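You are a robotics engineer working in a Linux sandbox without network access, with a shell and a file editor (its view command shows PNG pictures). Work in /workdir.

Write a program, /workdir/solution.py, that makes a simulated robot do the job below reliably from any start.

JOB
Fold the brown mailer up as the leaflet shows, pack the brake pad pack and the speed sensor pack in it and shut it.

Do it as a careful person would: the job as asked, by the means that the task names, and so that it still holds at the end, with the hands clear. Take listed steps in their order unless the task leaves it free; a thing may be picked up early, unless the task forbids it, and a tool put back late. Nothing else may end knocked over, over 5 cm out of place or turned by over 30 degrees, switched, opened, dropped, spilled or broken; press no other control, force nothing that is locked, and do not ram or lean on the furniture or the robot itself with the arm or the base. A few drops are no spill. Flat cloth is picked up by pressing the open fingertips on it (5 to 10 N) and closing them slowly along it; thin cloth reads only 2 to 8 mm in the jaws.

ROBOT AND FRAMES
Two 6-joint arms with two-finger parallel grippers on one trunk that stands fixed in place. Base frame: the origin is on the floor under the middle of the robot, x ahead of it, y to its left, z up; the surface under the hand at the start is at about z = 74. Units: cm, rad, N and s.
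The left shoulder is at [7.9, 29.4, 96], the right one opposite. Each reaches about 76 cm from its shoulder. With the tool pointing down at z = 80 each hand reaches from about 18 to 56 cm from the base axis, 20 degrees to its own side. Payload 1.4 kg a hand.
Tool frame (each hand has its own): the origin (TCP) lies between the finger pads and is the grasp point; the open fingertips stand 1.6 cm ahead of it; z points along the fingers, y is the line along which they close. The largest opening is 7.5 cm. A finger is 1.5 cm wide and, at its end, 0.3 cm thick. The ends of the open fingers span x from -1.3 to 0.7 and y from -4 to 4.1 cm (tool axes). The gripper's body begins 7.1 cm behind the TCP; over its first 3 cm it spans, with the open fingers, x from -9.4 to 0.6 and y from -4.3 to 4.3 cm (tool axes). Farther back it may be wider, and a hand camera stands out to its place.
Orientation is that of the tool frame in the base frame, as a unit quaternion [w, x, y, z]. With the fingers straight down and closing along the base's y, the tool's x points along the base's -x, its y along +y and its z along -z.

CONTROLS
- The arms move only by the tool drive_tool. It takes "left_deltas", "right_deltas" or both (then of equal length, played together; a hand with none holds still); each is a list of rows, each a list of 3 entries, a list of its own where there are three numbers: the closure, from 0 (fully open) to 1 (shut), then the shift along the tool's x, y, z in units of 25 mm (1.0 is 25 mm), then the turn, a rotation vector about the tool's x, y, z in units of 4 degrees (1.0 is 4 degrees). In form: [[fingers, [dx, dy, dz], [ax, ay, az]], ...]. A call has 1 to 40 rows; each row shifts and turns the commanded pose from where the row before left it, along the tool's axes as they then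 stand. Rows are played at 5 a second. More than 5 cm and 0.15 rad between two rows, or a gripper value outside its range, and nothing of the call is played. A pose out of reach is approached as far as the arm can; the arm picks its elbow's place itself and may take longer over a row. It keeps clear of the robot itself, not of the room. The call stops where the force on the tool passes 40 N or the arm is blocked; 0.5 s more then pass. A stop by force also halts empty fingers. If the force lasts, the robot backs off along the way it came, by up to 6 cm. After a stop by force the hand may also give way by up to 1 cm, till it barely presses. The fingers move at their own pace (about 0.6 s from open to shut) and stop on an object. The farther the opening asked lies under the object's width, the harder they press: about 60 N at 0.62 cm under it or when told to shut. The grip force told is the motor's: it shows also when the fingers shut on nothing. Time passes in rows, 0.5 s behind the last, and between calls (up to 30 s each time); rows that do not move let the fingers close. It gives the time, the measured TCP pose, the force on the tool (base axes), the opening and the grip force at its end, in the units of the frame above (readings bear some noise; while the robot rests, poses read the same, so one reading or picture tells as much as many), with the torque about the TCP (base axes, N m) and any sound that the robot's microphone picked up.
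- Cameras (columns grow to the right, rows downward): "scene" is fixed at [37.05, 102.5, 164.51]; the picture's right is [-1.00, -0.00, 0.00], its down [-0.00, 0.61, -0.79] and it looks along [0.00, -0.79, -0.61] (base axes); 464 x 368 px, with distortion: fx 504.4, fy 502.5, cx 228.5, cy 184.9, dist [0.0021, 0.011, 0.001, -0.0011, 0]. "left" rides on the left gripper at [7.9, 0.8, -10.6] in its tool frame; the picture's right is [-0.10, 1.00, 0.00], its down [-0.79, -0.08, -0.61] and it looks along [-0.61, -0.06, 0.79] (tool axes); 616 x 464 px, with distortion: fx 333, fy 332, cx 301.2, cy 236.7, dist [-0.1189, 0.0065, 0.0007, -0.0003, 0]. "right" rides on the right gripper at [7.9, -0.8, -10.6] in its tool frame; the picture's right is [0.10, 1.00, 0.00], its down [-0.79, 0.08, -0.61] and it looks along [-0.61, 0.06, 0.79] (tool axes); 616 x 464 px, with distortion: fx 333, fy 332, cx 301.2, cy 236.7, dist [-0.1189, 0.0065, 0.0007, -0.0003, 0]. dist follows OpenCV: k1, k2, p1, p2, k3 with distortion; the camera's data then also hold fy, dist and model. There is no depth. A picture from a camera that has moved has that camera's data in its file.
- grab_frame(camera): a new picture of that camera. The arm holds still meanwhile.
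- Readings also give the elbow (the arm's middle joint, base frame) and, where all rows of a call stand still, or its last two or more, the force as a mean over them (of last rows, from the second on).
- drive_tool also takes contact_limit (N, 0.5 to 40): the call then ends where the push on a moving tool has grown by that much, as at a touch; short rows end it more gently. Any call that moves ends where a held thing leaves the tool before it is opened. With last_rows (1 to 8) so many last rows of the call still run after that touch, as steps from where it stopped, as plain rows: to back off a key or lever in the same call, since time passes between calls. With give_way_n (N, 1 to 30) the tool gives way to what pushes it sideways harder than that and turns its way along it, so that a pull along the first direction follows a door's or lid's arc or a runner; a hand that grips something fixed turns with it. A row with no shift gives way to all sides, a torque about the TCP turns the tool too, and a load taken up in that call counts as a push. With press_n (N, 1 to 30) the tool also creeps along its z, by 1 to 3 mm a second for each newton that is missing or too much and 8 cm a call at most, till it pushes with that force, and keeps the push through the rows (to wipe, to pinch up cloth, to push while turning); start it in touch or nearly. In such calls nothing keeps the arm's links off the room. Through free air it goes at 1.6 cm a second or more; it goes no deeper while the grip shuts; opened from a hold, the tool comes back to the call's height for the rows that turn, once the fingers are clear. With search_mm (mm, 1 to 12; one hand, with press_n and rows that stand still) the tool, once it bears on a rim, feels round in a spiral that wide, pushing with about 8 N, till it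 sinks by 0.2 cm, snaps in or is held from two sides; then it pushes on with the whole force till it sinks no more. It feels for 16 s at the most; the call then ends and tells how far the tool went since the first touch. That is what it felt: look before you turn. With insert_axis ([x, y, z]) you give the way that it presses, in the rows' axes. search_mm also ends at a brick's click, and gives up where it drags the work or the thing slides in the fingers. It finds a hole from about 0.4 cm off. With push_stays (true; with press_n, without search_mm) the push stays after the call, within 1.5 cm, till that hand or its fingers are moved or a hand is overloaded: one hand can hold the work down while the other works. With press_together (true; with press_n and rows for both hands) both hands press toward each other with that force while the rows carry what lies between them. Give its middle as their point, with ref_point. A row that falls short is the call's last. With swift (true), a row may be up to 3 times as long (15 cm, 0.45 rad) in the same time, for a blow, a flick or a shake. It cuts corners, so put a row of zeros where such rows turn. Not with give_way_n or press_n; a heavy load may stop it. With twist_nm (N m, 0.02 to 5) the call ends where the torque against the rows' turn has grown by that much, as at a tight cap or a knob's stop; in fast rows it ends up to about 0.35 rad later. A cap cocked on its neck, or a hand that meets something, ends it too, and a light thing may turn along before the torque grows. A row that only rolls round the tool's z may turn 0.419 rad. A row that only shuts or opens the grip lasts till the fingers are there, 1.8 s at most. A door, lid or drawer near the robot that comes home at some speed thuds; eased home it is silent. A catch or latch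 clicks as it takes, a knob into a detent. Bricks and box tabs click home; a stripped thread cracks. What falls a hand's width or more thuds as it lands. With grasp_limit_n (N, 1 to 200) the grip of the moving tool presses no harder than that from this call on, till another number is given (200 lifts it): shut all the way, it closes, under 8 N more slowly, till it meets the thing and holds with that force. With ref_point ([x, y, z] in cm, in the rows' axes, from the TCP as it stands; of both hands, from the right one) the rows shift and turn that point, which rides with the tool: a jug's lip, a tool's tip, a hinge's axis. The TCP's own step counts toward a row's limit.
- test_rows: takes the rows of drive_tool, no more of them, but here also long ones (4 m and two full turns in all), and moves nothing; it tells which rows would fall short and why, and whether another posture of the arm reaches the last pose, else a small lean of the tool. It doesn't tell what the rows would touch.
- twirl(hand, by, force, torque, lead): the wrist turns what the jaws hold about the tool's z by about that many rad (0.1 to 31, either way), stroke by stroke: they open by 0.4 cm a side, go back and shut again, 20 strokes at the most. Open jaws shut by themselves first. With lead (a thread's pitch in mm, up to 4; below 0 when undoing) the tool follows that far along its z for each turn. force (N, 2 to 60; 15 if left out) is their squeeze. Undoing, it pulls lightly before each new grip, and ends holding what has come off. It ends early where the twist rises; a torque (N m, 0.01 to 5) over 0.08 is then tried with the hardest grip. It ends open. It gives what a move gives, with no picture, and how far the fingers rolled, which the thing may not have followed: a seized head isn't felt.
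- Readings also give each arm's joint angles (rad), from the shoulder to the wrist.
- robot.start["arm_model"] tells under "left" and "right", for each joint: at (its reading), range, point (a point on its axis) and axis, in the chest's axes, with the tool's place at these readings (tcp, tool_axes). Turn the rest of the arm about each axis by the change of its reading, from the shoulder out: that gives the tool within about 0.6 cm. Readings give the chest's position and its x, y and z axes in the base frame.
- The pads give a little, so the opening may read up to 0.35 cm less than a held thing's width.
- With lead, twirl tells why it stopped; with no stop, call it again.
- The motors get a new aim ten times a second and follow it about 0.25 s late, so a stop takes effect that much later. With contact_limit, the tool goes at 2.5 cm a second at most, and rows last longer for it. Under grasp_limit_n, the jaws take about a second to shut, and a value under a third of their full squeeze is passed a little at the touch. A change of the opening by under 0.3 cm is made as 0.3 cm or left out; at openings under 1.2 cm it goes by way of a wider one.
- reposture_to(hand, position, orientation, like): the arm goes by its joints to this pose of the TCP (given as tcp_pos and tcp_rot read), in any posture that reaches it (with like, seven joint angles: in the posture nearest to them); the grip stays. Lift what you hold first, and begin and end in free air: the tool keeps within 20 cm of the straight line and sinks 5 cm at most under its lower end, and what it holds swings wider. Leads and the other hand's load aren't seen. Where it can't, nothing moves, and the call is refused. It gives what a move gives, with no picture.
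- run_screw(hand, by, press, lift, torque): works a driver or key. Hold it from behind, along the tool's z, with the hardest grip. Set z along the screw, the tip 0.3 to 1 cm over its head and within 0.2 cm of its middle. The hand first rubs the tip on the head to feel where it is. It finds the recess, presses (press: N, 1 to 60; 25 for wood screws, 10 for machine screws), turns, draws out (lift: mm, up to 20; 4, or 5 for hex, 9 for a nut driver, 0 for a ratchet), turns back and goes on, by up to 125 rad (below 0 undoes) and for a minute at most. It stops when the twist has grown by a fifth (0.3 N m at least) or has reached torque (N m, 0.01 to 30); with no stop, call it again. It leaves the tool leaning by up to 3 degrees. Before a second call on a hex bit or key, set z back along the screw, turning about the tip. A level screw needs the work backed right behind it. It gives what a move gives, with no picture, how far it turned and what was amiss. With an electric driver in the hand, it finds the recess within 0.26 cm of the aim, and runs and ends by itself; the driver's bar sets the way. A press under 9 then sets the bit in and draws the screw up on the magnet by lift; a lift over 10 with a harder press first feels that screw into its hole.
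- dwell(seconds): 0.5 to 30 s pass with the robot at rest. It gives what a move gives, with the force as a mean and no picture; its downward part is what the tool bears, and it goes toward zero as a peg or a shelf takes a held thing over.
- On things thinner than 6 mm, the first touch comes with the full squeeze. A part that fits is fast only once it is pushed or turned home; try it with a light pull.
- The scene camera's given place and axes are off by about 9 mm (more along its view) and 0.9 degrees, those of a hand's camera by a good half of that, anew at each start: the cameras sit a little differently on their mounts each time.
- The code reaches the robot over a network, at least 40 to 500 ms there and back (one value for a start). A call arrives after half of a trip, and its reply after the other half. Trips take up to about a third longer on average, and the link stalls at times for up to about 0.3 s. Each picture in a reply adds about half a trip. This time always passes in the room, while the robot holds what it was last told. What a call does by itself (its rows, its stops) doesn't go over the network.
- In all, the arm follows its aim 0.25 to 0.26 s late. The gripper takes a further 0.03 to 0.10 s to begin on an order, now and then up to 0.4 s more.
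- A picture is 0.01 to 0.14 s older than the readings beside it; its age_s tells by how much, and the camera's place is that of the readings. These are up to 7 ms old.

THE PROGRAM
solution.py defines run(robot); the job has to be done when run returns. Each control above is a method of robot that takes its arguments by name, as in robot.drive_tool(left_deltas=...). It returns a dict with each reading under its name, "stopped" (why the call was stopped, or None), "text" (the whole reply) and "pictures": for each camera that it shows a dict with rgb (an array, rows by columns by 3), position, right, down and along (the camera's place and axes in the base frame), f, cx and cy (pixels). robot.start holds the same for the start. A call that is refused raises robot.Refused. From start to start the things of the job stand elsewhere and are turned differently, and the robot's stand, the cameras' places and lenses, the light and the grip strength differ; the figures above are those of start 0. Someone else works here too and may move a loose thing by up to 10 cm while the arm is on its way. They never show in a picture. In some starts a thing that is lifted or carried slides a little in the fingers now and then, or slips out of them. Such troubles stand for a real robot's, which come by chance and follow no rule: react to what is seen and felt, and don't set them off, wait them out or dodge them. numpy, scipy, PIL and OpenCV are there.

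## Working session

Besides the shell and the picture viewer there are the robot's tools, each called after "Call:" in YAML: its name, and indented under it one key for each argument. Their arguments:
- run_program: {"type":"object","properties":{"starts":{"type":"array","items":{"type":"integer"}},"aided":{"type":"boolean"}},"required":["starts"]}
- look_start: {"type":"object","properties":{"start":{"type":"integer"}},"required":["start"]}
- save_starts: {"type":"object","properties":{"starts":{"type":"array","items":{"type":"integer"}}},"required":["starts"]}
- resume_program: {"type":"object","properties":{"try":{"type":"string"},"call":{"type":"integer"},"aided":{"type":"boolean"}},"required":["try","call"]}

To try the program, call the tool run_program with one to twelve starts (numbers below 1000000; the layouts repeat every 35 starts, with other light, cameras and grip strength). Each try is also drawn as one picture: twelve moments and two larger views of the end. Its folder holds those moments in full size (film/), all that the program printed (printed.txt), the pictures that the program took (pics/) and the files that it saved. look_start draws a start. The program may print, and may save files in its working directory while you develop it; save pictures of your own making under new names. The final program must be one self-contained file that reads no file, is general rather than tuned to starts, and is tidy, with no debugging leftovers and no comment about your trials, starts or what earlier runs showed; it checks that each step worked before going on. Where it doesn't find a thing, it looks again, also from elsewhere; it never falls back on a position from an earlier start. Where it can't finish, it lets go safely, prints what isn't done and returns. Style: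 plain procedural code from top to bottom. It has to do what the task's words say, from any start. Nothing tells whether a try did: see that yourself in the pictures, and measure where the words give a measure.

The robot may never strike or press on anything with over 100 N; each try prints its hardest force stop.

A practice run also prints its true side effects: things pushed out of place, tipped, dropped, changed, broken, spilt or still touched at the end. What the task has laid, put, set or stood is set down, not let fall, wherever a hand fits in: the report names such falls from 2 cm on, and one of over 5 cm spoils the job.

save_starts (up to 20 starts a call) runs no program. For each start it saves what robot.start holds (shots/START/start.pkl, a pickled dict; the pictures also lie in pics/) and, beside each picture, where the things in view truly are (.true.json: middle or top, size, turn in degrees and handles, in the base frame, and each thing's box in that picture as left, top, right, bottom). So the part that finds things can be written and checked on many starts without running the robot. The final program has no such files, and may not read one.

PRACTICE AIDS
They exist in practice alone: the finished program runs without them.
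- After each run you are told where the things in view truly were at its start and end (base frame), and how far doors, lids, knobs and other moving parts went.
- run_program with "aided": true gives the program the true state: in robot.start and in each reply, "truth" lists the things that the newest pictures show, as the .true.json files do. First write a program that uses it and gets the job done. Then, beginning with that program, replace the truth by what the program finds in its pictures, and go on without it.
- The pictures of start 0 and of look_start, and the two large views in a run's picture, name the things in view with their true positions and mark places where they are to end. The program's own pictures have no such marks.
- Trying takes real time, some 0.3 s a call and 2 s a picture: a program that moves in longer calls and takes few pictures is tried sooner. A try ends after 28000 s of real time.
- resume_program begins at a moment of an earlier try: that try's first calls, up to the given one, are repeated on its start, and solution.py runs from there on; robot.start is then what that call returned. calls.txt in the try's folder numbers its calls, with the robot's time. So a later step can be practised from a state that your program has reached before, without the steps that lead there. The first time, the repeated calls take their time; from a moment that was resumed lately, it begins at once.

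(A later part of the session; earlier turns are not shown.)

```bash
cd /workdir; cat src/k_fold.py
```

```text
# ---------------------------------------------------------------- the front and the back wall

LIMIT = 118.0
FRONT_GRIP = [0, -7.8, MID]


def front_lift_way():
    """One pad presses against the front wall's edge and takes it up, about the back crease."""
    inward, gape = np.array([0, 1.0, 0]), 3.2
    edge, across = np.array([0, -11.37, 0]), inward * np.cos(0.2) + UP * np.sin(0.2)
    pad, more = edge + gape / 2 * across, dict(opening=gape, grip=ALL, under=("back", "base"))
    way = [stop(pad - 0.9 * inward + 3 * UP, **more), stop(pad - 0.6 * inward + 0.7 * UP, exact=0.12, **more),
           stop(pad - 0.6 * inward, step=0.3, **more), stop(pad - 0.6 * inward, force=-6 * UP, pause=0.2, **more),
           stop(pad, force=6 * inward - 4 * UP, step=0.2, pause=0.5, **more), stop(pad, force=12 * inward - 3 * UP, pause=0.5, **more)]
    for angle, push, lift in ((4, 12, 0.5), (8, 12, 1), (13, 12, 1.6), (20, 12, 2), (30, 12, 2), (41, 12, 2), (52, 12, 2),
                              (40, 6, 1), (28, 0, 0)):
        folds = {"base": angle, "back": angle, "front": 4.3 * lift}
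        force = turn("x", -angle) @ [0, push, lift]
        way.append(stop(on_panel("front", edge, dict(FLAT, **folds)) + pad - edge, force=force, step=0.4 + angle / 80, folds=folds, **more))
        if push == 12:
            way[-1].update(pause=0.2, near=2.0)
    way.append(stop(way[-1]["tip"] - 2 * inward + UP, folds=folds, **more))
    return way, straddles(across, range(-30, 31, 10))


def on_front(base, back, front, down=0.0, ahead=0.0):
    """The stop of a hand that grips the front wall."""
    return riding("front", FRONT_GRIP, {"base": base, "back": back, "front": front}, force=turn("x", -base) @ [0, 0, ahead] - down * UP,
                  grip=ALL, under=("back", "base"), step=1.2)


def walls_way(raised):
    """The raised front wall is gripped, swung over the back crease and back, and then folded over its own."""
    R, folds = turn("x", -max(35, raised)), {"base": raised, "back": raised}
    middle = on_panel("front", [0, -9.6, MID], dict(FLAT, **folds))
    more = dict(opening=5.0, under=("back", "base"), folds=folds)
    reach = [stop(middle - 4 * R[:, 1], R, **more), stop(middle + 1.8 * R[:, 1], R, exact=0.15, grip=ALL, **more)]
    reach.append(dict(reach[-1], opening=0.0, rows=4, exact=0, pause=0.2))
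    held = [on_front(a, a, f, ahead=2) for a, f in ((20, 15), (40, 5), (60, 0)) if a > raised - 8] + [on_front(76, 76, 0, 4, 4.5), on_front(88, 88, 0, 15, 4.5)]
    swing = [on_front(a, a, f, 15, push) for a, f, push in ((97, 5, 2), (108, 8, -1), (LIMIT, 8, -4))]
    swing += [on_front(100, 100, 0, 8), on_front(82, 82, 0, 4), on_front(66, 66, 0, 2), on_front(45, 66, 5), on_front(22, 66, 20),
              on_front(0, 66, 45, 4)] + [on_front(0, 66, a, 6) for a in (70, 95, LIMIT)]
    swing[2]["pause"] = swing[-1]["pause"] = 1.5
    return reach + held, swing + [on_front(0, 66, 92, 4), on_front(0, 66, 68)]


def plan_walls():
    """The plans for the swing, with the hand that holds the back wall down, and for the first lift; or None."""
    (lift, straddling), (held, swing) = front_lift_way(), walls_way(18)
    plan = best_plan(held + swing, shifted(grips([0, 1], range(-40, 41, 10)), [(x, 0, 0, abs(x) / 30) for x in (-3, 0, 3)]),
                     holding_way(held), holds([(x, y, 0, abs(abs(x) - 3) / 30) for x in (-5, -3, 3, 5) for y in (8.4, 9.2)]))
    first = plan and best_plan(lift, shifted(straddling, [(plan["other"]["shift"][0], 0, 0, 0)]), holding_way(lift),
                               [(plan["other"]["axes"], 0, plan["other"]["shift"])], hands=[plan["hand"]])
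    return first and (plan, first)


def raise_walls():
    plans = plan_walls()
    if not plans:
        raise Hitch("the hands find no room for this")
    plan, first = plans
    dev_plan(plan)
    hand, lift = plan["hand"], front_lift_way()[0]
    press(plan["other"], 20)
    for _ in range(4):
        if S["folds"]["base"] <= 9:
            approach(first, lift[0])
            if not move(hand, in_room(first, lift[1:])):
                let_go(hand, 3.3)
            S["folds"].update(base=18, back=18)
        travel(hand, in_room(plan, walls_way(S["folds"]["base"])[0])[0])
        if observe({("base", "back"): range(0, 61, 3)}, 0.5) and S["folds"]["base"] > 9:
            break
    else:
        raise Hitch("the front wall's edge does not come up")
    held, swing = walls_way(S["folds"]["base"])
    go(plan, held)
    S["folds"].update(held[-1]["folds"])
    let_go(OTHER[hand])
    withdraw([OTHER[hand]])
    S["folds"].update(swing[-1]["folds"])
    go(plan, swing)
    let_go(hand, 4)


def over_front(front, height, **more):
    return riding("front", [0, FRONT_GRIP[1] - height, MID], {"front": front}, grip=("front",), **more)


def gripping_front(height=0.0):
    front = S["folds"]["front"]
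    return [over_front(front, height + 6, opening=4), over_front(front, height, opening=4, exact=0.15), over_front(front, height, rows=4, pause=0.2)]


def carry_box(goal):
    """Takes the front wall and slides the mailer toward a pose, as far as one grip allows."""
    release()
    front, options = S["folds"]["front"], shifted(grips([0, 1], range(-40, 41, 10)), [(x, 0, 0, abs(x) / 30) for x in (-4, 0, 4)])
    for share in (1, 0.7, 0.5, 0.3):
        poses = passage(share * change_to(goal), 7)
        way = [over_front(front, 0.3, box=pose) for pose in poses[1:]] + [over_front(front, 0, box=poses[-1], exact=0.15)]
        way += [over_front(front, 0, box=poses[-1], opening=4, pause=0.2), over_front(front, 6, box=poses[-1], opening=4)]
        plan = best_plan(gripping_front() + way, options)
        if plan and plan["score"] > 0.3:
            break
    if not plan:
        raise Hitch("no hand reaches the front wall")
    dev_plan(plan)
    follow(plan, gripping_front())
    S["box"] = poses[-1]
    go(plan, way)


def pushing(name, spot, angle, force=0.0, **more):
    """The stop of a closed fingertip on a panel's outer face."""
    s = riding(name, np.r_[spot, -0.35], {name: angle})
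    return stop(s["tip"], force=force * s["R"][:, 2], folds={name: angle}, touch=(name,), **dict(dict(step=1.2), **more))


def overbend_front(side):
    """A fingertip presses the front wall far over, so that it springs back upright."""
    now, spot, out = S["folds"]["front"], [5.0 * side, -9.9], np.array([0, -1.0, 0])
    first, lead = pushing("front", spot, now)["tip"], {"front": max(now, 70)}
    way = [stop(first + 5 * out + 3 * UP, folds=lead), stop(first + 1.2 * out, folds=lead, touch=("front",))]
    way += [pushing("front", spot, a, f, step=0.8, exact=0.3, mend=2.5) for a, f in ((80, 0.5), (100, 1.5), (118, 2.5), (134, 3.5))]
    way += [pushing("front", spot, 150, 5, step=0.8, exact=0.2, mend=2.5), pushing("front", spot, 150, 5, pause=2)]
    way += [pushing("front", spot, a) for a in (135, 115, 98, 84)]
    way.append(stop(way[-1]["tip"] + 5 * out + 2 * UP, folds={"front": 85}))
    spots = [(side * x, y, 0, abs(x - 12) / 30) for x in (8, 12, 14, 17) for y in (0, 3.5)]
    under = [dict(s, under=["base"] + [panel + mark for panel in ("outer", "top", "inner") for mark in "+-"]) for s in way]
    plan = choose([dict(s, sway=0.0) for s in way], pokes(-out, range(-60, 61, 20), (25, 35, 45, 55), 40), holding_way(under), holds(spots))
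    press(plan["other"], 22)
    follow(plan, way)
    S["folds"].update({"front": 85, "front ear+": -8, "front ear-": -8})
    let_go(plan["other"]["hand"])


# ---------------------------------------------------------------- the ears and the side walls

UPRIGHT = 88.0


def hold_stop(front=UPRIGHT, down=12.0, **more):
    return over_front(front, 0, force=-down * UP, **more)


def release():
    """The hand that holds the front wall lets it spring back gently and goes away."""
    hold = S.pop("hold", None)
    if hold:
        rest = hold["rest"]
        go(hold, [hold_stop(rest + 2, 0), over_front(rest + 2, 0, opening=4, pause=0.2), over_front(rest, 6, opening=4)])
        S["folds"]["front"] = rest
    withdraw()


def while_held(way, options, side):
    """Plans a way for one hand while the other holds the front wall upright, and has it take that hold."""
    hold, holding = S.get("hold"), [dict(hold_stop(), folds=s.get("folds", {})) for s in way]
    plan = hold and best_plan(way, options, holding, [(hold["axes"], 0, hold["shift"])], hands=[OTHER[hold["hand"]]])
    if plan and plan["score"] > 0.15:
        dev_plan(plan)
        return plan
    release()
    rest = S["folds"]["front"]
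    choices = shifted(grips([0, 1], range(-40, 41, 10), -25 * side), [(-side * x, 0, 0, (6 - x) / 20) for x in (6, 3)])
    plan = choose(way, options, holding + gripping_front(), choices)
    follow(plan["other"], gripping_front() + [hold_stop(rest), hold_stop()])
    S["hold"] = dict(plan["other"], rest=rest)
    S["folds"]["front"] = UPRIGHT
    return plan


def fold_ear(name):
    """A fingertip pushes an ear round into the box, so far that it springs back square."""
    side, end = (1 if "+" in name else -1), (1 if "back" in name else -1)
    now, spot = S["folds"][name], [12.6 * side, end * (8.5 + np.clip((65 - S["folds"][name.split()[0]]) / 18, 0, 1.2))]

    def at(angle, force=0.0, **more):
        s = pushing(name, spot, angle, force * (0.3 + angle / 230))
        return dict(s, R=turn("z", -side * end * 0.25 * (angle - 90)), **more)

    behind, away = at(now - 38, folds={}, touch=()), np.array([side, 0.4 * end, 0.7])
    way = [dict(behind, tip=behind["tip"] + d * away) for d in (6, 3, 0)] + [at(a, 2.2 + 0.4 * end) for a in np.linspace(now + 10, 160 + 4 * end, 7)]
    way[3]["grip"] = way[4]["grip"] = (name,)
    way[-1]["pause"] = 2.0
    way += [at(125), at(100), at(78, folds={name: 90})]
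    way.append(dict(way[-1], tip=way[-1]["tip"] + [5 * side, 0, 4]))
    follow(while_held(way, pokes([-side, 0], range(-50, 51, 10), (25, 35, 45, 55), 40, 15), side), way)
    S["folds"][name] = 90


def flap_stop(side, x, z, tilt, opening, angles, push=(0, 0), **more):
    """A stop, by its outer fingertip, of a hand that leans out over a side flap and closes across it."""
    R, names = turn("y", tilt * side), [name + MARK[side] for name in ("outer", "top", "inner")]
    folds = dict(zip(names, angles))
    for ear in ("front ear" + MARK[side], "back ear" + MARK[side]):
        folds[ear] = max(S["folds"][ear], angles[0])
        if angles[0] > 80:
            names.append(ear)
    return stop([x * side, 0, z] - R[:, 0] * side * opening / 2, R, opening, [push[0] * side, 0, push[1]], folds=folds, grip=names, **more)


def raise_side(side):
    """The box is lifted for a finger to get under a side flap, which it then swings up."""
    def wedge(x, z, angle, force=0.0, **more):
        a = np.radians(angle)
        return flap_stop(side, x, z, 52, 0, (angle, 0, 0), push=(-force * np.sin(a), force * np.cos(a)), **more)

    under = [wedge(26, 4, 0), wedge(23, 1.2, 0), wedge(18.8, 1.2, 0, exact=0.3)]
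    swing = [wedge(*at, step=1) for at in ((17, 3.2, 35, 2), (14.5, 4, 52, 3), (12, 4.4, 66, 4))]
    swing += [wedge(10.2, 4.6, 83, 5, step=1, pause=2), wedge(12, 4.4, 66), wedge(15, 4, 52), wedge(23, 5, 50)]
    plan = while_held(under + swing, straddles([1, 0, 0], range(-40, 41, 10)), side)
    follow(plan, under[:2])
    go(S["hold"], [hold_stop(down=0), hold_stop(down=0, box=np.r_[S["box"], 4.5])])
    go(plan, under[2:])
    go(S["hold"], [hold_stop(down=0, exact=0.15), hold_stop()])
    go(plan, swing)
    S["folds"]["outer" + MARK[side]] = 45


def on_ear(side, back, out=0.0, down=0.0, **more):
    name = "back ear" + MARK[side]
    return riding(name, [side * (11.2 + out), 7.9 + out, MID], {"back": back}, force=[0, 0, -down, 0, -0.02 * side * down, 0],
                  grip=(name,), sway=0.03, **more)


def on_wall(side, out=0.0, down=0.0, **more):
    names = [name + MARK[side] for name in ("outer", "top", "inner", "front ear", "back ear")]
    return stop([8.98 * side, -0.5 * out, 3 + out], force=[0, 0, -down, 0, -0.02 * side * down, 0], grip=names, sway=0.03, **more)


def rolled(side):
    return S["folds"]["top" + MARK[side]] + S["folds"]["inner" + MARK[side]] > 165 and S["folds"]["outer" + MARK[side]] > 83


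def squeezing(side, z, opening, down=0.0):
    return flap_stop(side, 9.4, z, 0, opening, (90, 85, 95), push=(-1.5, -down), step=0.3, pause=0.4)


def leading(side, angle, opening, push=0.0):
    """The inner fingertip stays on one spot of a side flap while it swings up."""
    a, tilt = np.radians(angle), np.radians(58)
    x, z = 9.45 + 9.8 * np.cos(a) + opening * np.cos(tilt), 9.8 * np.sin(a) - opening * np.sin(tilt)
    folds = [max(angle + 8, S["folds"]["outer" + MARK[side]])] + [S["folds"][name + MARK[side]] for name in ("top", "inner")]
    return flap_stop(side, x, z, 58, opening, folds, push=(-push, 0), step=0.8)


def seat_tabs(plan, side):
    """The rolled wall is stroked downward under a light pinch, until its tabs click into their slots."""
    for gap, first in ((1.0, 1.0), (0.92, 0.5), (0.9, 0.9), (1.0, 0.5)):
        for way in ([(3.0, first, 0)], [(0.9, gap, 4)], [(0.9, gap, 8)], [(1.0, 1.4, 0), (3.0, 1.4, 0)]):
            if not S["clicks"]:
                go(plan, [squeezing(side, *at) for at in way])
    let_go(plan["hand"], 3.0)


def steady_across(side, way, options):
    """Plans a way at one side wall while the other hand holds the box by the far side, and has it take that hold."""
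    back = S["folds"]["back"]
    if rolled(-side):
        reach = [on_wall(-side, 6, opening=4), on_wall(-side, opening=4, exact=0.15), on_wall(-side, rows=4, pause=0.2)]
        held, choices = [on_wall(-side, down=14)] * 2, options
    else:
        reach = [on_ear(-side, back, 5.5, opening=3), on_ear(-side, back, opening=3, exact=0.15), on_ear(-side, back, rows=4, pause=0.2)]
        held = [on_ear(-side, angle, down=down) for angle, down in ((back, 6), (max(back, 79), 12), (87, 12))]
        choices = shifted(grips([0, -1], [side * p for p in range(25, 61, 5)], side * 30), [(0, 0, 0, 0)])
    plan = choose([dict(s, folds=dict(s["folds"], back=max(back, 88)), sway=0.06) for s in way], options, held[-1:] * len(way) + reach, choices)
    follow(plan["other"], reach + held[:-1])
    S["folds"].update(held[-2].get("folds", {}))
    return plan, held[-1:]


def roll_side(side):
    """One finger pushes the outer wall upright while the other takes the inner wall over its top and down."""
    release()
    flap = [name + MARK[side] for name in ("outer", "top", "inner")]
    if rolled(side):
        lead = [dict(squeezing(side, z, 3.0), force=np.zeros(6), step=1, exact=exact) for z, exact in ((9, 0), (7, 0.2))]
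        roll = [dict(squeezing(side, 3.0, 3.0), force=np.zeros(6), step=1)]
    else:
        first = leading(side, S["folds"][flap[0]] - 17, 2.0)
        lead = [dict(first, tip=first["tip"] + [6 * side, 0, 2]), first]
        lead += [leading(side, *at) for at in ((45, 4, 0.5), (60, 5.5, 1), (75, 6.6, 1.5), (88, 7.2, 2)) if at[0] > S["folds"][flap[0]] - 10]
        roll = [flap_stop(side, x, z, tilt, w, angles, push=(-f, -d), step=0.8, exact=0.3, mend=2.0) for x, z, tilt, w, angles, f, d in (
            (11.3, 3.3, 58, 7, (90, 20, 12), 1, 0), (9.7, 3.0, 57, 6.5, (90, 35, 20), 1.5, 0.5), (9.6, 3.0, 45, 5.8, (90, 60, 20), 2, 1),
            (9.6, 3.0, 32, 5.1, (90, 85, 20), 2.5, 1), (9.55, 2.8, 16, 4.3, (90, 95, 35), 2.5, 1), (9.5, 2.3, 2, 3.3, (90, 95, 55), 2.5, 1))]
    options = shifted(straddles([1, 0, 0], range(-45, 46, 5)), [(0, -y, 0, y / 20) for y in (0, 1)])
    plan, upright = steady_across(side, lead + roll + [squeezing(side, 1.5, 1.7, 12)], options)
    follow(plan, lead)
    go(plan["other"], upright)
    go(plan, roll)
    S["clicks"] = 0
    go(plan, [squeezing(side, z, w, down) for z, w, down in ((2.4, 2.5, 0), (2.7, 1.9, -2), (3.0, 1.4, -3))])
    seat_tabs(plan, side)
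    let_go(plan["other"]["hand"], 3.5)
    S["folds"].update(zip(flap, (90, 82, 98) if S["clicks"] else (55, 50, 40)), back=87)
```

```bash
cd /workdir; cat src/l_lid.py src/m_job.py src/x_dev.py
```

```text
# ---------------------------------------------------------------- the lid

PALM = 8.7
PINCHED = 132


def while_steadied(side, way, options):
    """One hand takes the front wall on one side, slides the box home and holds it down, while the other goes a way."""
    home, holder, reach = S["home"], "right" if side > 0 else "left", [dict(s, sway=0.0) for s in gripping_front(1)]
    held = over_front(S["folds"]["front"], 1, force=-12 * UP, box=home, sway=0.0)
    choices = shifted(grips([0, 1], range(-60, 61, 10), 25 * side), [(side * x, 0, 0, 0) for x in (2, 4, 6)])
    plan = choose([dict(s, box=home) for s in way], options, [held] * len(way) + reach, choices, hands=[OTHER[holder]])
    follow(plan["other"], reach)
    S["box"] = home.copy()
    go(plan["other"], [dict(held, force=held["force"] / 6, exact=0.3), held])
    follow(plan, way)
    let_go(holder, 3.5)


def at_wing(side, angle, opening, lid=0.0, push=0.0, out=0.0, **more):
    """The stop of a hand that has one fingertip on a wing's outer face and the other behind the lid."""
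    name = "wing" + MARK[side]
    x, _, z = on_panel(name, [11.6 * side, 0, 0], dict(FLAT, **{name: angle}))
    folds = {name: np.clip(angle, S["folds"][name] * (angle < 90), 172), "lid": S["folds"]["lid"] + lid}
    force = push * np.array([-side * np.sin(np.radians(angle)), -np.cos(np.radians(angle)), 0])
    return riding("lid", [x + side * out, 17.0, z - opening / 2], folds, opening=opening, force=force, grip=(name, "lid"), sway=0.03, **more)


def fold_wing(side):
    """A wing is swept round and pinched nearly flat on the lid, so that it springs back square."""
    name = "wing" + MARK[side]
    now = S["folds"][name]
    behind = [dict(at_wing(side, now - 30, 3.0, out=out, exact=0.3 * (out == 0)), grip=()) for out in (6, 0)]
    stiff = max(1 - now / 80, 0) * (1, 0.75, 1.2)[S["attempt"] % 3]
    sweep = [at_wing(side, angle, opening, stiff * lid, stiff * push, step=0.6, exact=0.25, mend=2.5) for angle, opening, lid, push in (
        (20, 3, 11, 1), (38, 3.6, 15, 1.3), (56, 4.4, 14, 1.5), (80, 5.2, 7, 2), (105, 5.2, 0, 3), (130, 4.2, 0, 3)) if angle > now + 5]
    pinch = [at_wing(side, 148, 2.2, step=0.6), at_wing(side, 161, 1.35 if now < 70 else 1.2, step=0.6, pause=3)]
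    leave = [at_wing(side, a, w, step=1) for a, w in ((140, 3.6), (110, 5.2), (85, 5.2))] + [at_wing(side, 85, 5.2, out=5)]
    leave = [dict(s, folds={name: max(s["folds"][name], 96)}) for s in leave]
    options = shifted(grips([-side, 0], [side * p for p in range(5, 71, 5)], 35 * side), [(0, 0, 0, 0), (0, -1.2, 0, 0.3)])
    while_steadied(-side, behind + sweep + pinch + leave, options)
    S["folds"][name] = 95


def crease_tuck():
    """The tuck is gripped and bent forward as far as the wrist goes."""
    def at(tuck, out=0.0, **more):
        return riding("tuck", [0, 23.9 + out, MID], {"tuck": tuck}, force=[0, (tuck - now) / 50, 0], grip=("tuck", "lid"), sway=0.03, **more)

    now = S["folds"]["tuck"]
    way = [at(now, 6, opening=4), at(now, opening=4, exact=0.2), at(now, rows=4, pause=0.2)] + [at(a) for a in np.linspace(now, 78, 5)[1:]]
    way += [dict(s, force=np.zeros(6)) for s in (at(42), at(42, opening=4, pause=0.2), at(42, 6, opening=4))]
    while_steadied(1 if S["home"][1] > 0 else -1, way, shifted(grips([0, -1], range(-60, 61, 10)), [(x, 0, 0, abs(x) / 30) for x in (-4, 0, 4)]))
    S["folds"]["tuck"] = 38


def palm_tuck():
    """The open hand comes down over the lid, and its palm presses the tuck's edge down."""
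    def at(tuck, lean, force=0.0, up=0.0, **more):
        folds, R = {"tuck": tuck, "lid": 0.0}, turn("x", lean)
        edge = on_panel("tuck", [0, 27.5, 0], dict(S["folds"], **folds))
        return stop(edge + R @ [0, 1.7, up - PALM], R, JAW, -force * R[:, 2], 0.8, folds=folds, clasp=("tuck", "lid"), sway=0.03, **more)

    now = S["folds"]["tuck"]
    way = [at(now, 32, up=PALM + 1), at(now, 20, up=4.5), at(now, 12, up=1, exact=0.3)]
    way += [at(*a) for a in ((60, 14, 2), (80, 24, 3.8), (100, 29, 4.2)) if a[0] > now]
    way += [at(119, 29, 8, pause=1), at(95, 27, 2), at(68, 20, up=0.5), at(68, 32, up=PALM + 1)]
    follow(choose(way, shifted(straddles([0, 1, 0], [0]), [(x, 0, 0, abs(x) / 30) for x in range(-8, 9, 2)])), way)
    S["folds"]["tuck"] = 63


def over_lid(name, spot, lid, tuck, lean, gape, force=0.0, **more):
    """The stop of a hand that straddles the crease between lid and tuck, with one fingertip on one of them, so far from that crease."""
    R, way = turn("x", lean), 1 if name == "tuck" else -1
    tip = on_panel(name, [0, 22.43 + way * spot, 0], dict(S["folds"], lid=lid, tuck=tuck)) + way * gape / 2 * R[:, 1]
    return stop(tip, R, gape, -force * R[:, 2], folds={"lid": lid, "tuck": tuck}, grip=("lid", "tuck"), sway=0.0, **dict(dict(step=0.8), **more))


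def swing_lid():
    """The lid and the tuck are pinched to a V and swung down until the tuck is in the box; one finger then presses the lid home."""
    now, tuck = S["folds"]["lid"], S["folds"]["tuck"]
    lid, first = max(now, 14), over_lid("tuck", 3.0, now, tuck, max(now - 3, 11), 4.6)
    way = [dict(first, tip=first["tip"] + up * first["R"][:, 2], exact=exact) for up, exact in ((4, 0), (0.6, 0.2))]
    way += [over_lid("tuck", 3.0, (now + lid) / 2, (tuck + 117) / 2, lid - 3, 4.6, 1.6), over_lid("tuck", 3.0, lid, 117, lid - 3, 4.2, 3.2, exact=0.2, mend=2),
            over_lid("tuck", 2.9, lid, PINCHED, lid - 3, 2.7, 3, step=0.4, exact=0.2, mend=2)]
    way += [over_lid("tuck", 2.9, a, PINCHED, a - 8 - a / 12, 2.7, 1, exact=0.3, mend=2) for a in (30, 44, 56, 66, 74) if a > lid + 6]
    way += [over_lid("lid", 2.0, *at, step=0.3, exact=0.25) for at in ((77, 118, 46, 2.8, 1), (78, 102, 31, 3.0, 2), (80, 100, 18, 4.5, 3))]
    way += [over_lid("lid", 2.2, *at, step=0.3) for at in ((84, 100, 11, 6.5, 5), (90, 95, 6, 6.5, 8))]
    way += [over_lid("lid", 2.2, 91, 95, 6, 6.5, 14, pause=2.0), over_lid("lid", 2.2, 88, 95, 6, 6.5, step=0.3)]
    way.append(dict(way[-1], tip=way[-1]["tip"] + 7 * UP, step=1.5))
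    follow(choose(way, shifted(straddles([0, 1, 0], range(-30, 31, 10)), [(x, 0, 0, abs(x) / 20) for x in (-2, 0, 2)])), way)
    S["folds"].update(lid=90, tuck=90)


def lid_gape(view):
    """The angle of the dark wedge that shows between a side wall and a lid that is not quite down."""
    def light(x, y, z):
        points = np.stack(np.broadcast_arrays(np.sign(to_mailer(view["p"])[0]) * x, y, z), -1)
        return sample(view["light"], project(view, origin + points @ B.T))

    (origin, B), y, z = box_frame(S["box"]), np.linspace(-4.2, 4.2, 9)[:, None], np.arange(5.5, 9, 0.05)
    dark = light(8.3, y, z) < (np.median(light(3, y, 6 + 0 * z)) + np.median(light(9.6, y, z - 4.5))) / 2
    return -np.degrees(np.polyfit(y[:, 0], 0.05 * dark.sum(1), 1)[0])


def lid_is_shut():
    return S["folds"]["lid"] > 76 and np.mean([lid_gape(look(hand)) for hand in HANDS]) < 1.5


def press_lid():
    """A closed hand presses the lid home."""
    def at(lid, force=0.0, up=0.0, **more):
        folds = {"lid": lid, "tuck": 100}
        return stop(on_panel("lid", [0, 20.6, -0.3], dict(S["folds"], **folds)) + up * UP, force=-force * UP, folds=folds,
                    touch=("lid", "tuck"), sway=0.0, **more)

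    now = min(S["folds"]["lid"], 80)
    way = [at(now, up=4), at(now, up=0.7, exact=0.3), at(82, 3, step=0.5), at(89, 6, step=0.3), at(91, 14, pause=1.0), at(88, step=0.3),
           at(now, up=4, step=0.6)]
    follow(choose(way, pokes([0, 1], (-60, -30, 0, 30, 60), (0, 15, 30), 10)), way)
    S["folds"].update(lid=90, tuck=90)


# ---------------------------------------------------------------- the job

def fold(name):
    return S["folds"][name]


def bring_home(slack):
    achieve("bring the box home", lambda: near_to(S["home"], slack), lambda: carry_box(S["home"]), tries=6)


def bend(what, name, least, step, most=130):
    """Works on one crease until it rests at some least angle."""
    def from_home():
        if S["attempt"]:
            attempt = S["attempt"]
            bring_home(1.5)
            S["attempt"] = attempt
        step()

    achieve(what, lambda: fold(name) >= least, from_home, {name: range(0, most + 1, 5)})


def lay_out():
    survey()
    first = choose_places()
    dev_note("places", first, S["home"])
    withdraw()
    for name in PACKS:
        achieve("set the %s aside" % name, lambda: name in S["packs"] and not in_the_way(S["packs"][name]["at"]), lambda: park(name))
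    achieve("turn the blank", lambda: near_to(first, 4) and walls_can_rise(S["box"]), lambda: drag_blank(first), tries=10)
    track(views_round(5))


def fold_front_and_back():
    shapes = [(share * angle, angle) for share in (0, 1) for angle in range(0, 96, 5)]
    achieve("raise the front and back walls", lambda: min(fold("front"), fold("back")) - fold("base") > 40, raise_walls,
            {("base", "back"): shapes, "back": (), "front": range(0, 96, 5)})
    bring_home(2.5)
    bend("stand the front wall up", "front", 78, lambda: overbend_front(1))


def fold_ears():
    bring_home(3.5)
    for name in ("back ear+", "front ear+", "back ear-", "front ear-"):
        bend("fold the " + name[:-1], name, 78, lambda: fold_ear(name))


def lift_flap(side, least):
    bend("raise a side wall", "outer" + MARK[side], least, lambda: raise_side(side), 90)


def lock_side(side):
    def step():
        bring_home(2.5)
        lift_flap(side, 30)
        roll_side(side)

    flap = tuple(name + MARK[side] for name in ("outer", "top", "inner"))
    shapes = [(90, 82, 98), (90, 70, 108)] + [(a, b, c) for a in (40, 55, 70, 85) for b in (5, 25, 45, 65) for c in (5, 25, 45, 65)]
    S["clicks"] = 0
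    achieve("lock a side wall", lambda: S["clicks"] and rolled(side), step,
            {flap: shapes, **{name: () for name in flap}, "back": range(50, 95, 5), "wing" + MARK[side]: range(0, 80, 8)})
    fix({**dict(zip(flap, shapes[0])), "front ear" + MARK[side]: 90, "back ear" + MARK[side]: 90, "front": 89, "back": 90, "base": 0})


def fold_sides():
    for side in (-1, 1):
        lift_flap(side, 33)
    for side in (1, -1):
        lock_side(side)


def pack_both():
    for name, side in ((BRAKE, -1), (SENSOR, 1)):
        achieve("pack the " + name, lambda: stowed(name), lambda: put_in(name, side), tries=6)
        S["packs"].pop(name)


def fold_lid():
    bend("crease the tuck", "tuck", 25, crease_tuck)
    bend("fold the tuck", "tuck", 50, palm_tuck)
    for side in (-1, 1):
        bend("fold a wing", "wing" + MARK[side], 84, lambda: fold_wing(side))


def shut_lid():
    def step():
        if fold("lid") > 72:
            return press_lid()
        if fold("lid") < 25:
            bring_home(2.0)
        swing_lid()

    shapes = [(lid, tuck) for lid in range(0, 66, 8) for tuck in (65, 80)] + [(lid, 178 - lid) for lid in range(70, 92, 3)]
    achieve("shut the lid", lid_is_shut, step, {("lid", "tuck"): shapes, "lid": (), "tuck": ()}, tries=5)


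STAGES = (lay_out, fold_front_and_back, fold_ears, fold_sides, pack_both, fold_lid, shut_lid)


def run(robot):
    set_up(robot)
    left = list(STAGES)
    try:
        while left:
            left[0]()
            left.pop(0)
    except (Hitch, robot.Refused) as hitch:
        print("Stopped: %s. Not done: %s." % (hitch, ", ".join(stage.__name__.replace("_", " ") for stage in left)))
    for ending in (hands_off, withdraw) if left else (withdraw,):
        try:
            ending()
        except (Hitch, robot.Refused) as hitch:
            print("While taking the hands away: %s." % hitch)


import pickle, time, copy
np.set_printoptions(precision=1, suppress=True, linewidth=200)
NAMES={'front wall':'front','back wall':'back','lid':'lid','tuck flap':'tuck'}
for w,m in (('right','+'),('left','-')):
    NAMES.update({w+' front ear':'front ear'+m,w+' back ear':'back ear'+m,w+' lid wing':'wing'+m,w+' outer wall':'outer'+m,w+' wall top':'top'+m,w+' inner wall':'inner'+m})
DEV={'log':None,'adopt':False,'scene':False,'n':0}
def say(*a):
    line=' '.join(str(x) for x in ('t%.0f'%S['reply']['t'],)+a)
    if DEV['log']: DEV['log'].write(line+'\n'); DEV['log'].flush()
    else: print(line)
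def dev_reply(reply):
    if reply['stopped'] or 'out of reach' in reply['text']:
        say('STOP',(reply['stopped'] or '').split(';')[0][11:90],[l[-110:] for l in reply['text'].split('\n') if 'reach' in l] or '')
        if 'left the tool' not in (reply['stopped'] or ''):
            h='left' if 'left hand' in (reply['stopped'] or '') else 'right'
            say('  at',h,pose_of(h)[0],to_mailer(pose_of(h)[0]),'q',S[h]['q'],'F',np.array(reply[h+'_wrist_force']),'want',S[h]['force'][:3],(reply['stopped'] or '')[85:300])
    if reply.get('heard'): say('HEARD',reply['heard'])
def ang(R): return 'tilt%.0f az%.0f'%(np.degrees(np.arccos(np.clip(-R[2,2],-1,1))),np.degrees(np.arctan2(R[1,2],R[0,2])))
def dev_plan(p):
    o=p.get('other')
    if 'reply' in S: say('plan',p['hand'],'%.2f'%p['score'],p['shift'],ang(p['axes']),'| %s %s'%(o['shift'],ang(o['axes'])) if o and 'axes' in o else '')
def dev_travel(hand,n,m):
    if m<0: say('travel',hand,n,'%.2f'%m)
def dev_miss(h,goal,miss):
    e=np.linalg.norm(pose_of(h)[0]-goal['tip']); DEV.setdefault('miss',[]).append(e)
    if e>1.3 or S.get('misses'): say('miss',h[0],'%.2f'%e,(miss*1e3).round(),np.degrees(S[h]['q']).round())
def dev_note(*a): say(*a)
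def dev_step(what): mark(what)
def read_truth(r):
    return {t['name'].replace('brown mailer ','').replace('brown mailer','base'):t for t in r.get('truth') or []}
def rep(h,tag=''):
    o,B=box_frame(S['box']); a=S[h]
    say(tag,h[0],'tip',to_mailer(pose_of(h)[0]),'F',B.T@S['reply'][h+'_wrist_force'],'op',a['opening'],a['squeeze'],*(['model',B.T@reading(h),'q',a['q']] if S.get('model') else []))
_settle=settle
def settle(h,goal,*a,**k):
    if S.get('verbose',0)>1 and S.get('only',h)==h: say('   before settle',to_mailer(pose_of(h)[0])-to_mailer(goal['tip']))
    _settle(h,goal,*a,**k)
def dev_stop(h,goal):
    if S.get('verbose') and S.get('only',h)==h:
        rep(h,'%s'%to_mailer(goal['tip']))
        if (S['verbose']>2 or S.get('cam')) and (goal.get('touch') or goal.get('grip')): peek(cams=S.get('cam',(h,)))
class Counted:
    def __init__(s,robot,n=0): s.r=robot; s.last=robot.start; s.n=n; s.start=robot.start; s.Refused=robot.Refused
    def __getattr__(s,name):
        def call(**k):
            s.n+=1
            s.last=getattr(s.r,name)(**k)
            return s.last
        return call
def snapshot(): return copy.deepcopy({k:v for k,v in S.items() if k not in('robot','reply')})
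def mark(tag):
    say('MARK',tag,'call',S['robot'].n)
    pickle.dump(snapshot(),open('state_%d.pkl'%S['robot'].n,'wb'))
def run_dir(run):
    import glob
    return glob.glob('/workdir/runs/%s'%(run if isinstance(run,str) else '%03d_*'%run))[0]
def resume(robot,run,call):
    S.clear(); S.update(pickle.load(open(run_dir(run)+'/state_%d.pkl'%call,'rb')))
    S['robot']=Counted(robot,call); S['reply']=dict(robot.start); S.setdefault('fixed',{}); [S[h].setdefault('outmost',2.) for h in HANDS]; S['attempt']=0; S['verbose']=0; S.pop('only',0); S.pop('cam',0); DEV['log']=open('log.txt','w')
    old={h:S[h]['q'].copy() for h in HANDS}; wait(0.5)
    if max(np.abs(old[h]-S[h]['q']).max() for h in HANDS)>.015: say('REPLAY DIFFERS',[(S[h]['q']-old[h])*1e3 for h in HANDS])
def begin(robot):
    set_up(Counted(robot)); DEV['log']=open('log.txt','w')
CENTRES={'base':(0,0),'lid':(0,16.94),'tuck':(0,24.97),'back':(0,8.55),'front':(0,-8.5)}
for s_,m in ((1,'+'),(-1,'-')): CENTRES.update({n+m:(s_*x,y) for n,(x,y) in {'wing':(10.31,17.04),'front ear':(11.47,-8.42),'back ear':(11.47,8.45),'outer':(12.22,0),'top':(15.46,0),'inner':(18.57,0)}.items()})
def true_state(T,folds,box):
    folds=dict(folds); known={NAMES[n]:t['now'] for n,t in T.items() if n in NAMES}; folds.update(known)
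    pts={NAMES.get(n,n):np.array(t['centre']) for n,t in T.items() if n in NAMES or n=='base'}
    free=[n for n in folds if n not in known]; x0=np.array([folds[n] for n in free])
    if 'base' in T: box=np.r_[T['base']['centre'][:2],box[2]+wrap(T['base']['yaw']-box[2])]
    def res(x):
        o,B=box_frame(x[:3]); pl=folded(dict(folds,**dict(zip(free,x[3:]))))
        return np.concatenate([o+B@(pl[n][0]@np.r_[CENTRES[n],MID]+pl[n][1])-p for n,p in pts.items()]+[(x[3:]-x0)*.002,(x[:3]-box)*.002])
    r=least_squares(res,np.r_[box,x0]); folds.update(zip(free,r.x[3:]))
    if abs(folds['base'])<.8: folds['base']=0.
    return r.x[:3],folds,np.abs(r.fun).max()
def short(n): return n.replace('front ear','fe').replace('back ear','be')
def show(folds): return ' '.join('%s=%.0f'%(short(n),a) for n,a in folds.items() if abs(a)>1.5)
def peek(tag='',cams=('scene',),quiet=False):
    T={}
    for c in cams: T.update(read_truth(S['robot'].grab_frame(camera=c)))
    box,folds,e=true_state(T,S['folds'],S['box'])
    if not quiet: say('  TRUE',tag,box,show({n+'?'*(n!='base' and n not in [NAMES.get(k) for k in T]):a for n,a in folds.items() if tag or abs(a-S.get('shown',FLAT)[n])>1.5}))
    if not quiet: S['shown']={n:a if tag or abs(a-S.get('shown',FLAT)[n])>1.5 else S.get('shown',FLAT)[n] for n,a in folds.items()}
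    return box,folds
_view_of=view_of
def view_of(hand,picture):
    raw=dict(hand=hand,picture=dict(picture,rgb=cv2.imencode('.png',np.asarray(picture['rgb']))[1]),arms={h:{k:S[h][k] for k in('q','lag','opening')} for h in HANDS},truth=getattr(S['robot'],'last',{}).get('truth'),t=S['reply']['t'],call=S['robot'].n)
    v=_view_of(hand,picture); v['raw']=raw; return v
def cook(raw):
    for h in HANDS: S[h].update(raw['arms'][h])
    v=_view_of(raw['hand'],dict(raw['picture'],rgb=cv2.imdecode(raw['picture']['rgb'],1))); v['raw']=raw; return v
def compare(T,worked=()):
    if not T: return ''
    box,folds,e=true_state(T,S['folds'],S['box']); known=[NAMES[n] for n in T if n in NAMES]+['base']; wk=[n for k in worked or () for n in np.atleast_1d(k)]
    d=S['box']-box; d[2]=wrap(d[2])
    return 'err%s %s'%(d,' '.join('%s=%.0f/%.0f'%(short(n),S['folds'][n],folds[n]) for n in known if abs(S['folds'][n]-folds[n])>3 or n in wk and len(wk)<5))
_track=track
def track(views,worked=None,stir=1.0):
    before=snapshot(); t0=time.process_time(); ok=_track(views,worked,stir); T={}
    for v in views: T.update(read_truth(v['raw']))
    if DEV['scene']: T.update(read_truth(S['robot'].grab_frame(camera='scene')))
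    if DEV['log']:
        for k in ('inside','apart'): before.pop(k)
        pickle.dump(dict(S=before,raws=[v['raw'] for v in views],worked=worked,stir=stir,T=T),open('obs_%04d.pkl'%S['robot'].n,'wb'))
    say(' obs%d'%S['robot'].n,''.join(v['hand'][0] for v in views),'%.2f'%S['share'],'' if ok else 'LOST',S['box'],compare(T,worked) or ' '.join('%s=%.0f'%(short(n),S['folds'][n]) for k in worked or () for n in np.atleast_1d(k)),'cpu%.0f'%(time.process_time()-t0) if time.process_time()-t0>2 else '')
    return ok
_note_pack=note_pack
def note_pack(name,views):
    ok=_note_pack(name,views); T={}
    for v in views: T.update(read_truth(v['raw']))
    p=S['packs'].get(name)
    say(' pack',name[:5],(p['at'],round(p['yaw']),p['size'][2],round(p['miss'],2)) if ok else 'LOST',(T[name]['centre'],T[name]['yaw']) if name in T else '')
    return ok
def stages(first,last=99):
    try:
        for st in STAGES[first:last+1]:
            st(); say('DONE',st.__name__,show(S['folds'])); mark(st.__name__)
    except Hitch as e:
        say('GAVE UP',e); print('GAVE UP',e); hands_off()
    withdraw()
_print=print
def print(*a):
    _print(*a)
    if DEV['log']: say('!',*a)
def reading(h):
    a=S[h]; J=jacobian(h,a['q']); J[:3]/=100
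    return np.linalg.solve(J.T,STIFFNESS*(a['aim']-a['q']))[:3]
```

```bash
cd /workdir; cat lg.sh sm.py off.py; sh lg.sh 114_start6 200 420 220
```

```text
# usage: lg.sh RUNDIRPREFIX FROM TO [WIDTH]
for d in runs/$1*; do echo -n "== $d"; sed 's/np.float64//g; s/array//g; s/  */ /g; s/\[ /[/g; s/ \]/]/g' $d/log.txt | awk -v a=${2:-0} -v b=${3:-99999} '{t=substr($1,2)+0} t>=a && t<=b' | awk '/ TRUE /{sub(/^t[0-9]+ TRUE/,"");printf " =>%s",$0;next}/ MARK /{printf " M%s",$NF;next}{printf "\n%s",$0}END{print ""}' | cut -c1-${4:-170}; done
import sys,glob,re
for pre in sys.argv[1:]:
  for d in sorted(glob.glob('/workdir/runs/%s*'%pre)):
    try: L=open(d+'/log.txt').read().replace('np.float64','').replace('array','').split('\n')
    except: continue
    out=[]; last=''; plan=''; worst=0
    for l in L:
        w=l.split()
        if len(w)<2: continue
        if w[1].startswith('obs'):
            if 'LOST' in l: out.append('LOST@'+w[1][3:])
            m=re.search(r'err\[(.*?)\](.*)',l)
            if m:
                e=[abs(float(x)) for x in m.group(1).split()]; last=re.sub(r'cpu\d+','',m.group(2)).strip()
                if max(e[0],e[1],e[2]/3)>1.6: out.append('ERR%s@%s'%(e,w[1][3:]))
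        elif w[1]=='plan':
            if float(w[3])<.35: out.append('p%s'%w[3])
        elif w[1]=='MARK':
            if '_' in w[2]: out.append('#%s %s\n  '%(w[2],w[0]))
            else: out.append('%s{%s}%s;'%(''.join(x[:4] for x in w[2:-2] if x not in('the','a')),last[:70],w[-1])); last=''
        elif w[1]=='!': out.append('!'+' '.join(w[2:]))
        elif w[1]=='HEARD': out.append('H:'+' '.join(w[2:])[:25])
        elif w[1]=='STOP' and 'left the tool' not in l: out.append('STOP(%s %s)'%(w[0],' '.join(w[2:])[:60]))
        elif w[1]=='travel' and float(w[4])<-.3: out.append('trav%s@%s'%(w[4],w[0]))
        elif w[1]=='pack' and 'LOST' in l: out.append('packLOST')
    print('==',d.split('/')[-1],' '.join(out))
    p=open(d+'/printed.txt').read()
    if 'Traceback' in p or 'Error' in p: print(p[-600:])
import glob
exec(compile(''.join(open(f).read() for f in sorted(glob.glob('/workdir/src/[a-w]_*.py'))+['/workdir/src/x_dev.py']),'all','exec'))
def play(aims,**o):
    for h,s in aims.items():
        a=S[h]; a['aim'],a['asked']=s[-1]; a['opening']=a['asked']; a['q']=S[h].get('last',a['aim']); a['lag']=np.zeros(6)
    S['reply']['t']+=.2*max(len(s) for s in aims.values())+.7
    return True
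_af=against_friction
def against_friction(hand,route):
    S[hand]['last']=route[-1][0]; return _af(hand,route)
def settle(*a,**k): pass
def wait(s): pass
def mark(*a): pass
def look(hand): return {'hand':hand}
def developed(v): return v
def track(*a,**k): return True
def sight_pack(*a,**k): return {'miss':9}
def note_pack(name,views):
    S['packs'][name]=dict(S['true'][name]); return True
_cp=carry_pack
def carry_pack(name,plan,half,goal,height):
    for h in HANDS: S[h]['squeeze']=50
    _cp(name,plan,half,goal,height)
    S['true'][name].update(at=to_room([goal[0],goal[1],goal[3]]),yaw=goal[2]+S['box'][2]); say('carried',name[:5],S['true'][name]['at'])
_pp=draw_nearer
def draw_nearer(name):
    p=S['true'][name]; _pp(name); h='left' if p['at'][1]>0 else 'right'; t=np.array([36,22*SIDE[h],TABLE])-p['at']; p['at']=p['at']+t*min(1,11/np.linalg.norm(t)); say('pulled',name[:5],p['at'])
_go=go
def go(plan,way):
    _go(plan,way)
    if way and way[-1]['opening']<1.1 and way[-1]['opening']>.8: S['clicks']=1
def layout(n):
    import json
    class R: start=pickle.load(open('/workdir/shots/%d/start.pkl'%n,'rb'))
    set_up(R); S['reply']=dict(S['reply']); S['robot']=Fake(); T={}
    for f in glob.glob('/workdir/shots/%d/pics/*.true.json'%n):
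        d=json.load(open(f))
        for t in (d if isinstance(d,list) else d.get('things',[])): T[t['name']]=t
    S['true']={k:dict(at=np.r_[T[k]['centre'][:2],TABLE],yaw=T[k]['yaw'],size=PACKS[k]) for k in PACKS}
    S['packs']=copy.deepcopy(S['true']); S['box']=np.r_[T['brown mailer']['centre'][:2],T['brown mailer']['yaw']]
    m=glob.glob('/workdir/maps/%d.pkl'%n)
    if m: S['inside'],S['apart']=pickle.load(open(m[0],'rb'))
    else: S['inside']=GRID[...,0]-22
def survey(): pass
def state(run,call):
    S.clear(); S.update(pickle.load(open(run_dir(run)+'/state_%d.pkl'%call,'rb'))); S['reply']={'t':0}; S.setdefault('fixed',{}); [S[h].setdefault('outmost',2.) for h in HANDS]; S['attempt']=0; S['verbose']=0; S.pop('only',0); S.pop('cam',0); S['robot']=Fake(); S['true']=copy.deepcopy(S['packs'])
_choose=choose
def choose(way,options,*a,**k):
    try: return _choose(way,options,*a,**k)
    except Hitch:
        if S.get('why',1):
            for h in HANDS: print(' why',h,'each',[len(rate(h,[s],options,999)) for s in way],'cum',[len(rate(h,way[:i+1],options,999)) for i in range(len(way))],'other',len(rate(OTHER[h],a[0],a[1],999)) if a and a[0] else '')
        raise
class Fake:
    n=0; start={'t':0}
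    def grab_frame(s,**k): return {}
def resume(robot,run,call): state(run,call); S['robot']=Fake()
def peek(*a,**k): return S['box'],S['folds']
def rep(*a,**k): pass
class Planned(Exception): pass
def score_of(f,n=1):
    """scores of the first n plans that f makes"""
    global dev_plan
    import copy
    got=[]; old=dev_plan; keep=copy.deepcopy({k:v for k,v in S.items() if k!='robot'}); S['why']=0
    def dev_plan(p):
        got.append(p)
        if len(got)>=n: raise Planned
    try: f()
    except (Planned,Hitch): pass
    dev_plan=old; S.pop('hold',None); S.update(keep)
    return got
def explain(hand,way,options,top=2):
    """per stop: joint room, body gap, card clearance (and which) for the best options"""
    res=[]
    for o in options:
        row=[]
        for s in in_room(dict(axes=o[0],shift=o[2] if len(o)>2 else np.zeros(3)),way):
            q,room=inverse(hand,s['tip']-TIP*s['R'][:,2],s['R'])
            row.append((q,(room-.03)/.15,(gap_to_body(hand,q)-.8-np.linalg.norm(s['force'])/8)/2.5,s))
        if min(min(r[1],r[2]) for r in row)<-1.5: continue
        cl=[clearance(*arm_balls(hand,r[0],r[3]['opening']),r[3]) for r in row]
        res.append((min(min(r[1],r[2],c) for r,c in zip(row,cl)),o,row,cl))
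    for sc,o,row,cl in sorted(res,key=lambda r:-r[0])[:top]:
        out=[]
        for k,(r,c) in enumerate(zip(row,cl)):
            if min(r[1],r[2],c)<max(sc+.3,.5):
                if c<min(r[1],r[2]):
                    C,rad=arm_balls(hand,r[0],r[3]['opening']); at=r[3]; worst=(9,)
                    for n in list(PANELS):
                        if n in at.get('grip',()) or n in at.get('touch',()) or n in at.get('clasp',()): continue
                        g=dict(gaps_to_card(to_mailer(C,at.get('box')),dict(S['folds'],**at.get('folds',{}))))[n]-rad
                        if n in SWAYING: g=g-at.get('sway',.1)*np.maximum(C[:,2]-77,0)
                        g=g/np.where(np.arange(len(rad))<FINGERS,.5,1.3); i=g.argmin()
                        worst=min(worst,(g[i],n,'fing' if i<FINGERS else 'body' if i<FINGERS+14 else 'cam' if i<FINGERS+17 else 'arm'))
                    out.append('%d:%.1f %s'%(k,c,'/'.join(worst[1:]) if worst[0]<c+.05 else 'touched/table'))
                else: out.append('%d:%s%.1f'%(k,'joint' if r[1]<r[2] else 'chest',min(r[1],r[2]))+(' q%s'%r[0][3:].round(1) if r[1]<r[2] else ''))
        print(' %s %.2f %s |'%(hand,sc,ang(o[0])),'; '.join(out))
def why(f,top=2):
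    global choose
    old=choose
    def choose(way,options,ow=None,oo=None,hands=HANDS):
        for h in hands: explain(h,way,options,top)
        if ow:
            print(' other:')
            for h in hands: explain(OTHER[h],ow,oo,1)
        raise Planned
    try: f()
    except Planned: pass
    choose=old
print=_print
== runs/114_start6
t288 obs127 lllllrrrrr 0.93 [44.3 0.1 -208.5] err[0.3 -0.2 -0.2] 
t288 DONE lay_out  M127
t288 plan left 1.00 [3. 0. 0.] tilt90 az120 | [-3. 8.4 0.] tilt28 az-60
t294 obs130 lr 0.86 [44.4 0.2 -208.3] err[0.4 -0.1 0.1] 
t304 obs134 l 0.68 [44.4 0. -208.5] err[0.4 -0.2 -0.1] 
t334 obs152 l 0.80 [44.2 -0.1 -209.4] err[0.3 -0.3 -1.3] back=18/18 base=17/18 
t346 STOP row 18 (right hand): the force on the tool passed its limit at 40 N (the readin 
t346 at right [43.3 -8.3 74.8] [-3.2 7.7 0.8] q [0.3 0.9 1.6 0.5 0.5 -0.8] F [0.6 0.8 0.9] want [0. 0. -20.] eadings are from after the stop); the commanded pose is now the measured one
t346 ! raise the front and back walls: the left hand was held up
t363 obs169 lr 0.93 [42.9 -2.1 -207.5] err[0.4 -0.1 -0.] front=4/3 back=35/34 base=34/34  M169
t363 ! raise the front and back walls: the hands find no room for this
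t363 obs171 lr 0.93 [42.9 -2.1 -207.5] err[0.4 -0.1 0.] front=4/3 back=35/34 base=34/34  M171
t363 ! raise the front and back walls: the hands find no room for this
t363 obs173 lr 0.94 [42.9 -2.1 -207.5] err[0.5 -0.1 0.] front=4/3 back=35/34 base=34/34  M173
t363 ! raise the front and back walls: the hands find no room for this
t363 obs175 lr 0.94 [43. -2.1 -207.5] err[0.5 -0.1 0.1] front=4/3 back=35/34 base=34/34  M175
t363 GAVE UP could not raise the front and back walls
t363 ! GAVE UP could not raise the front and back walls => end [42.5 -2. -207.5] base=34 front=3 back=34 fe-?=2
```

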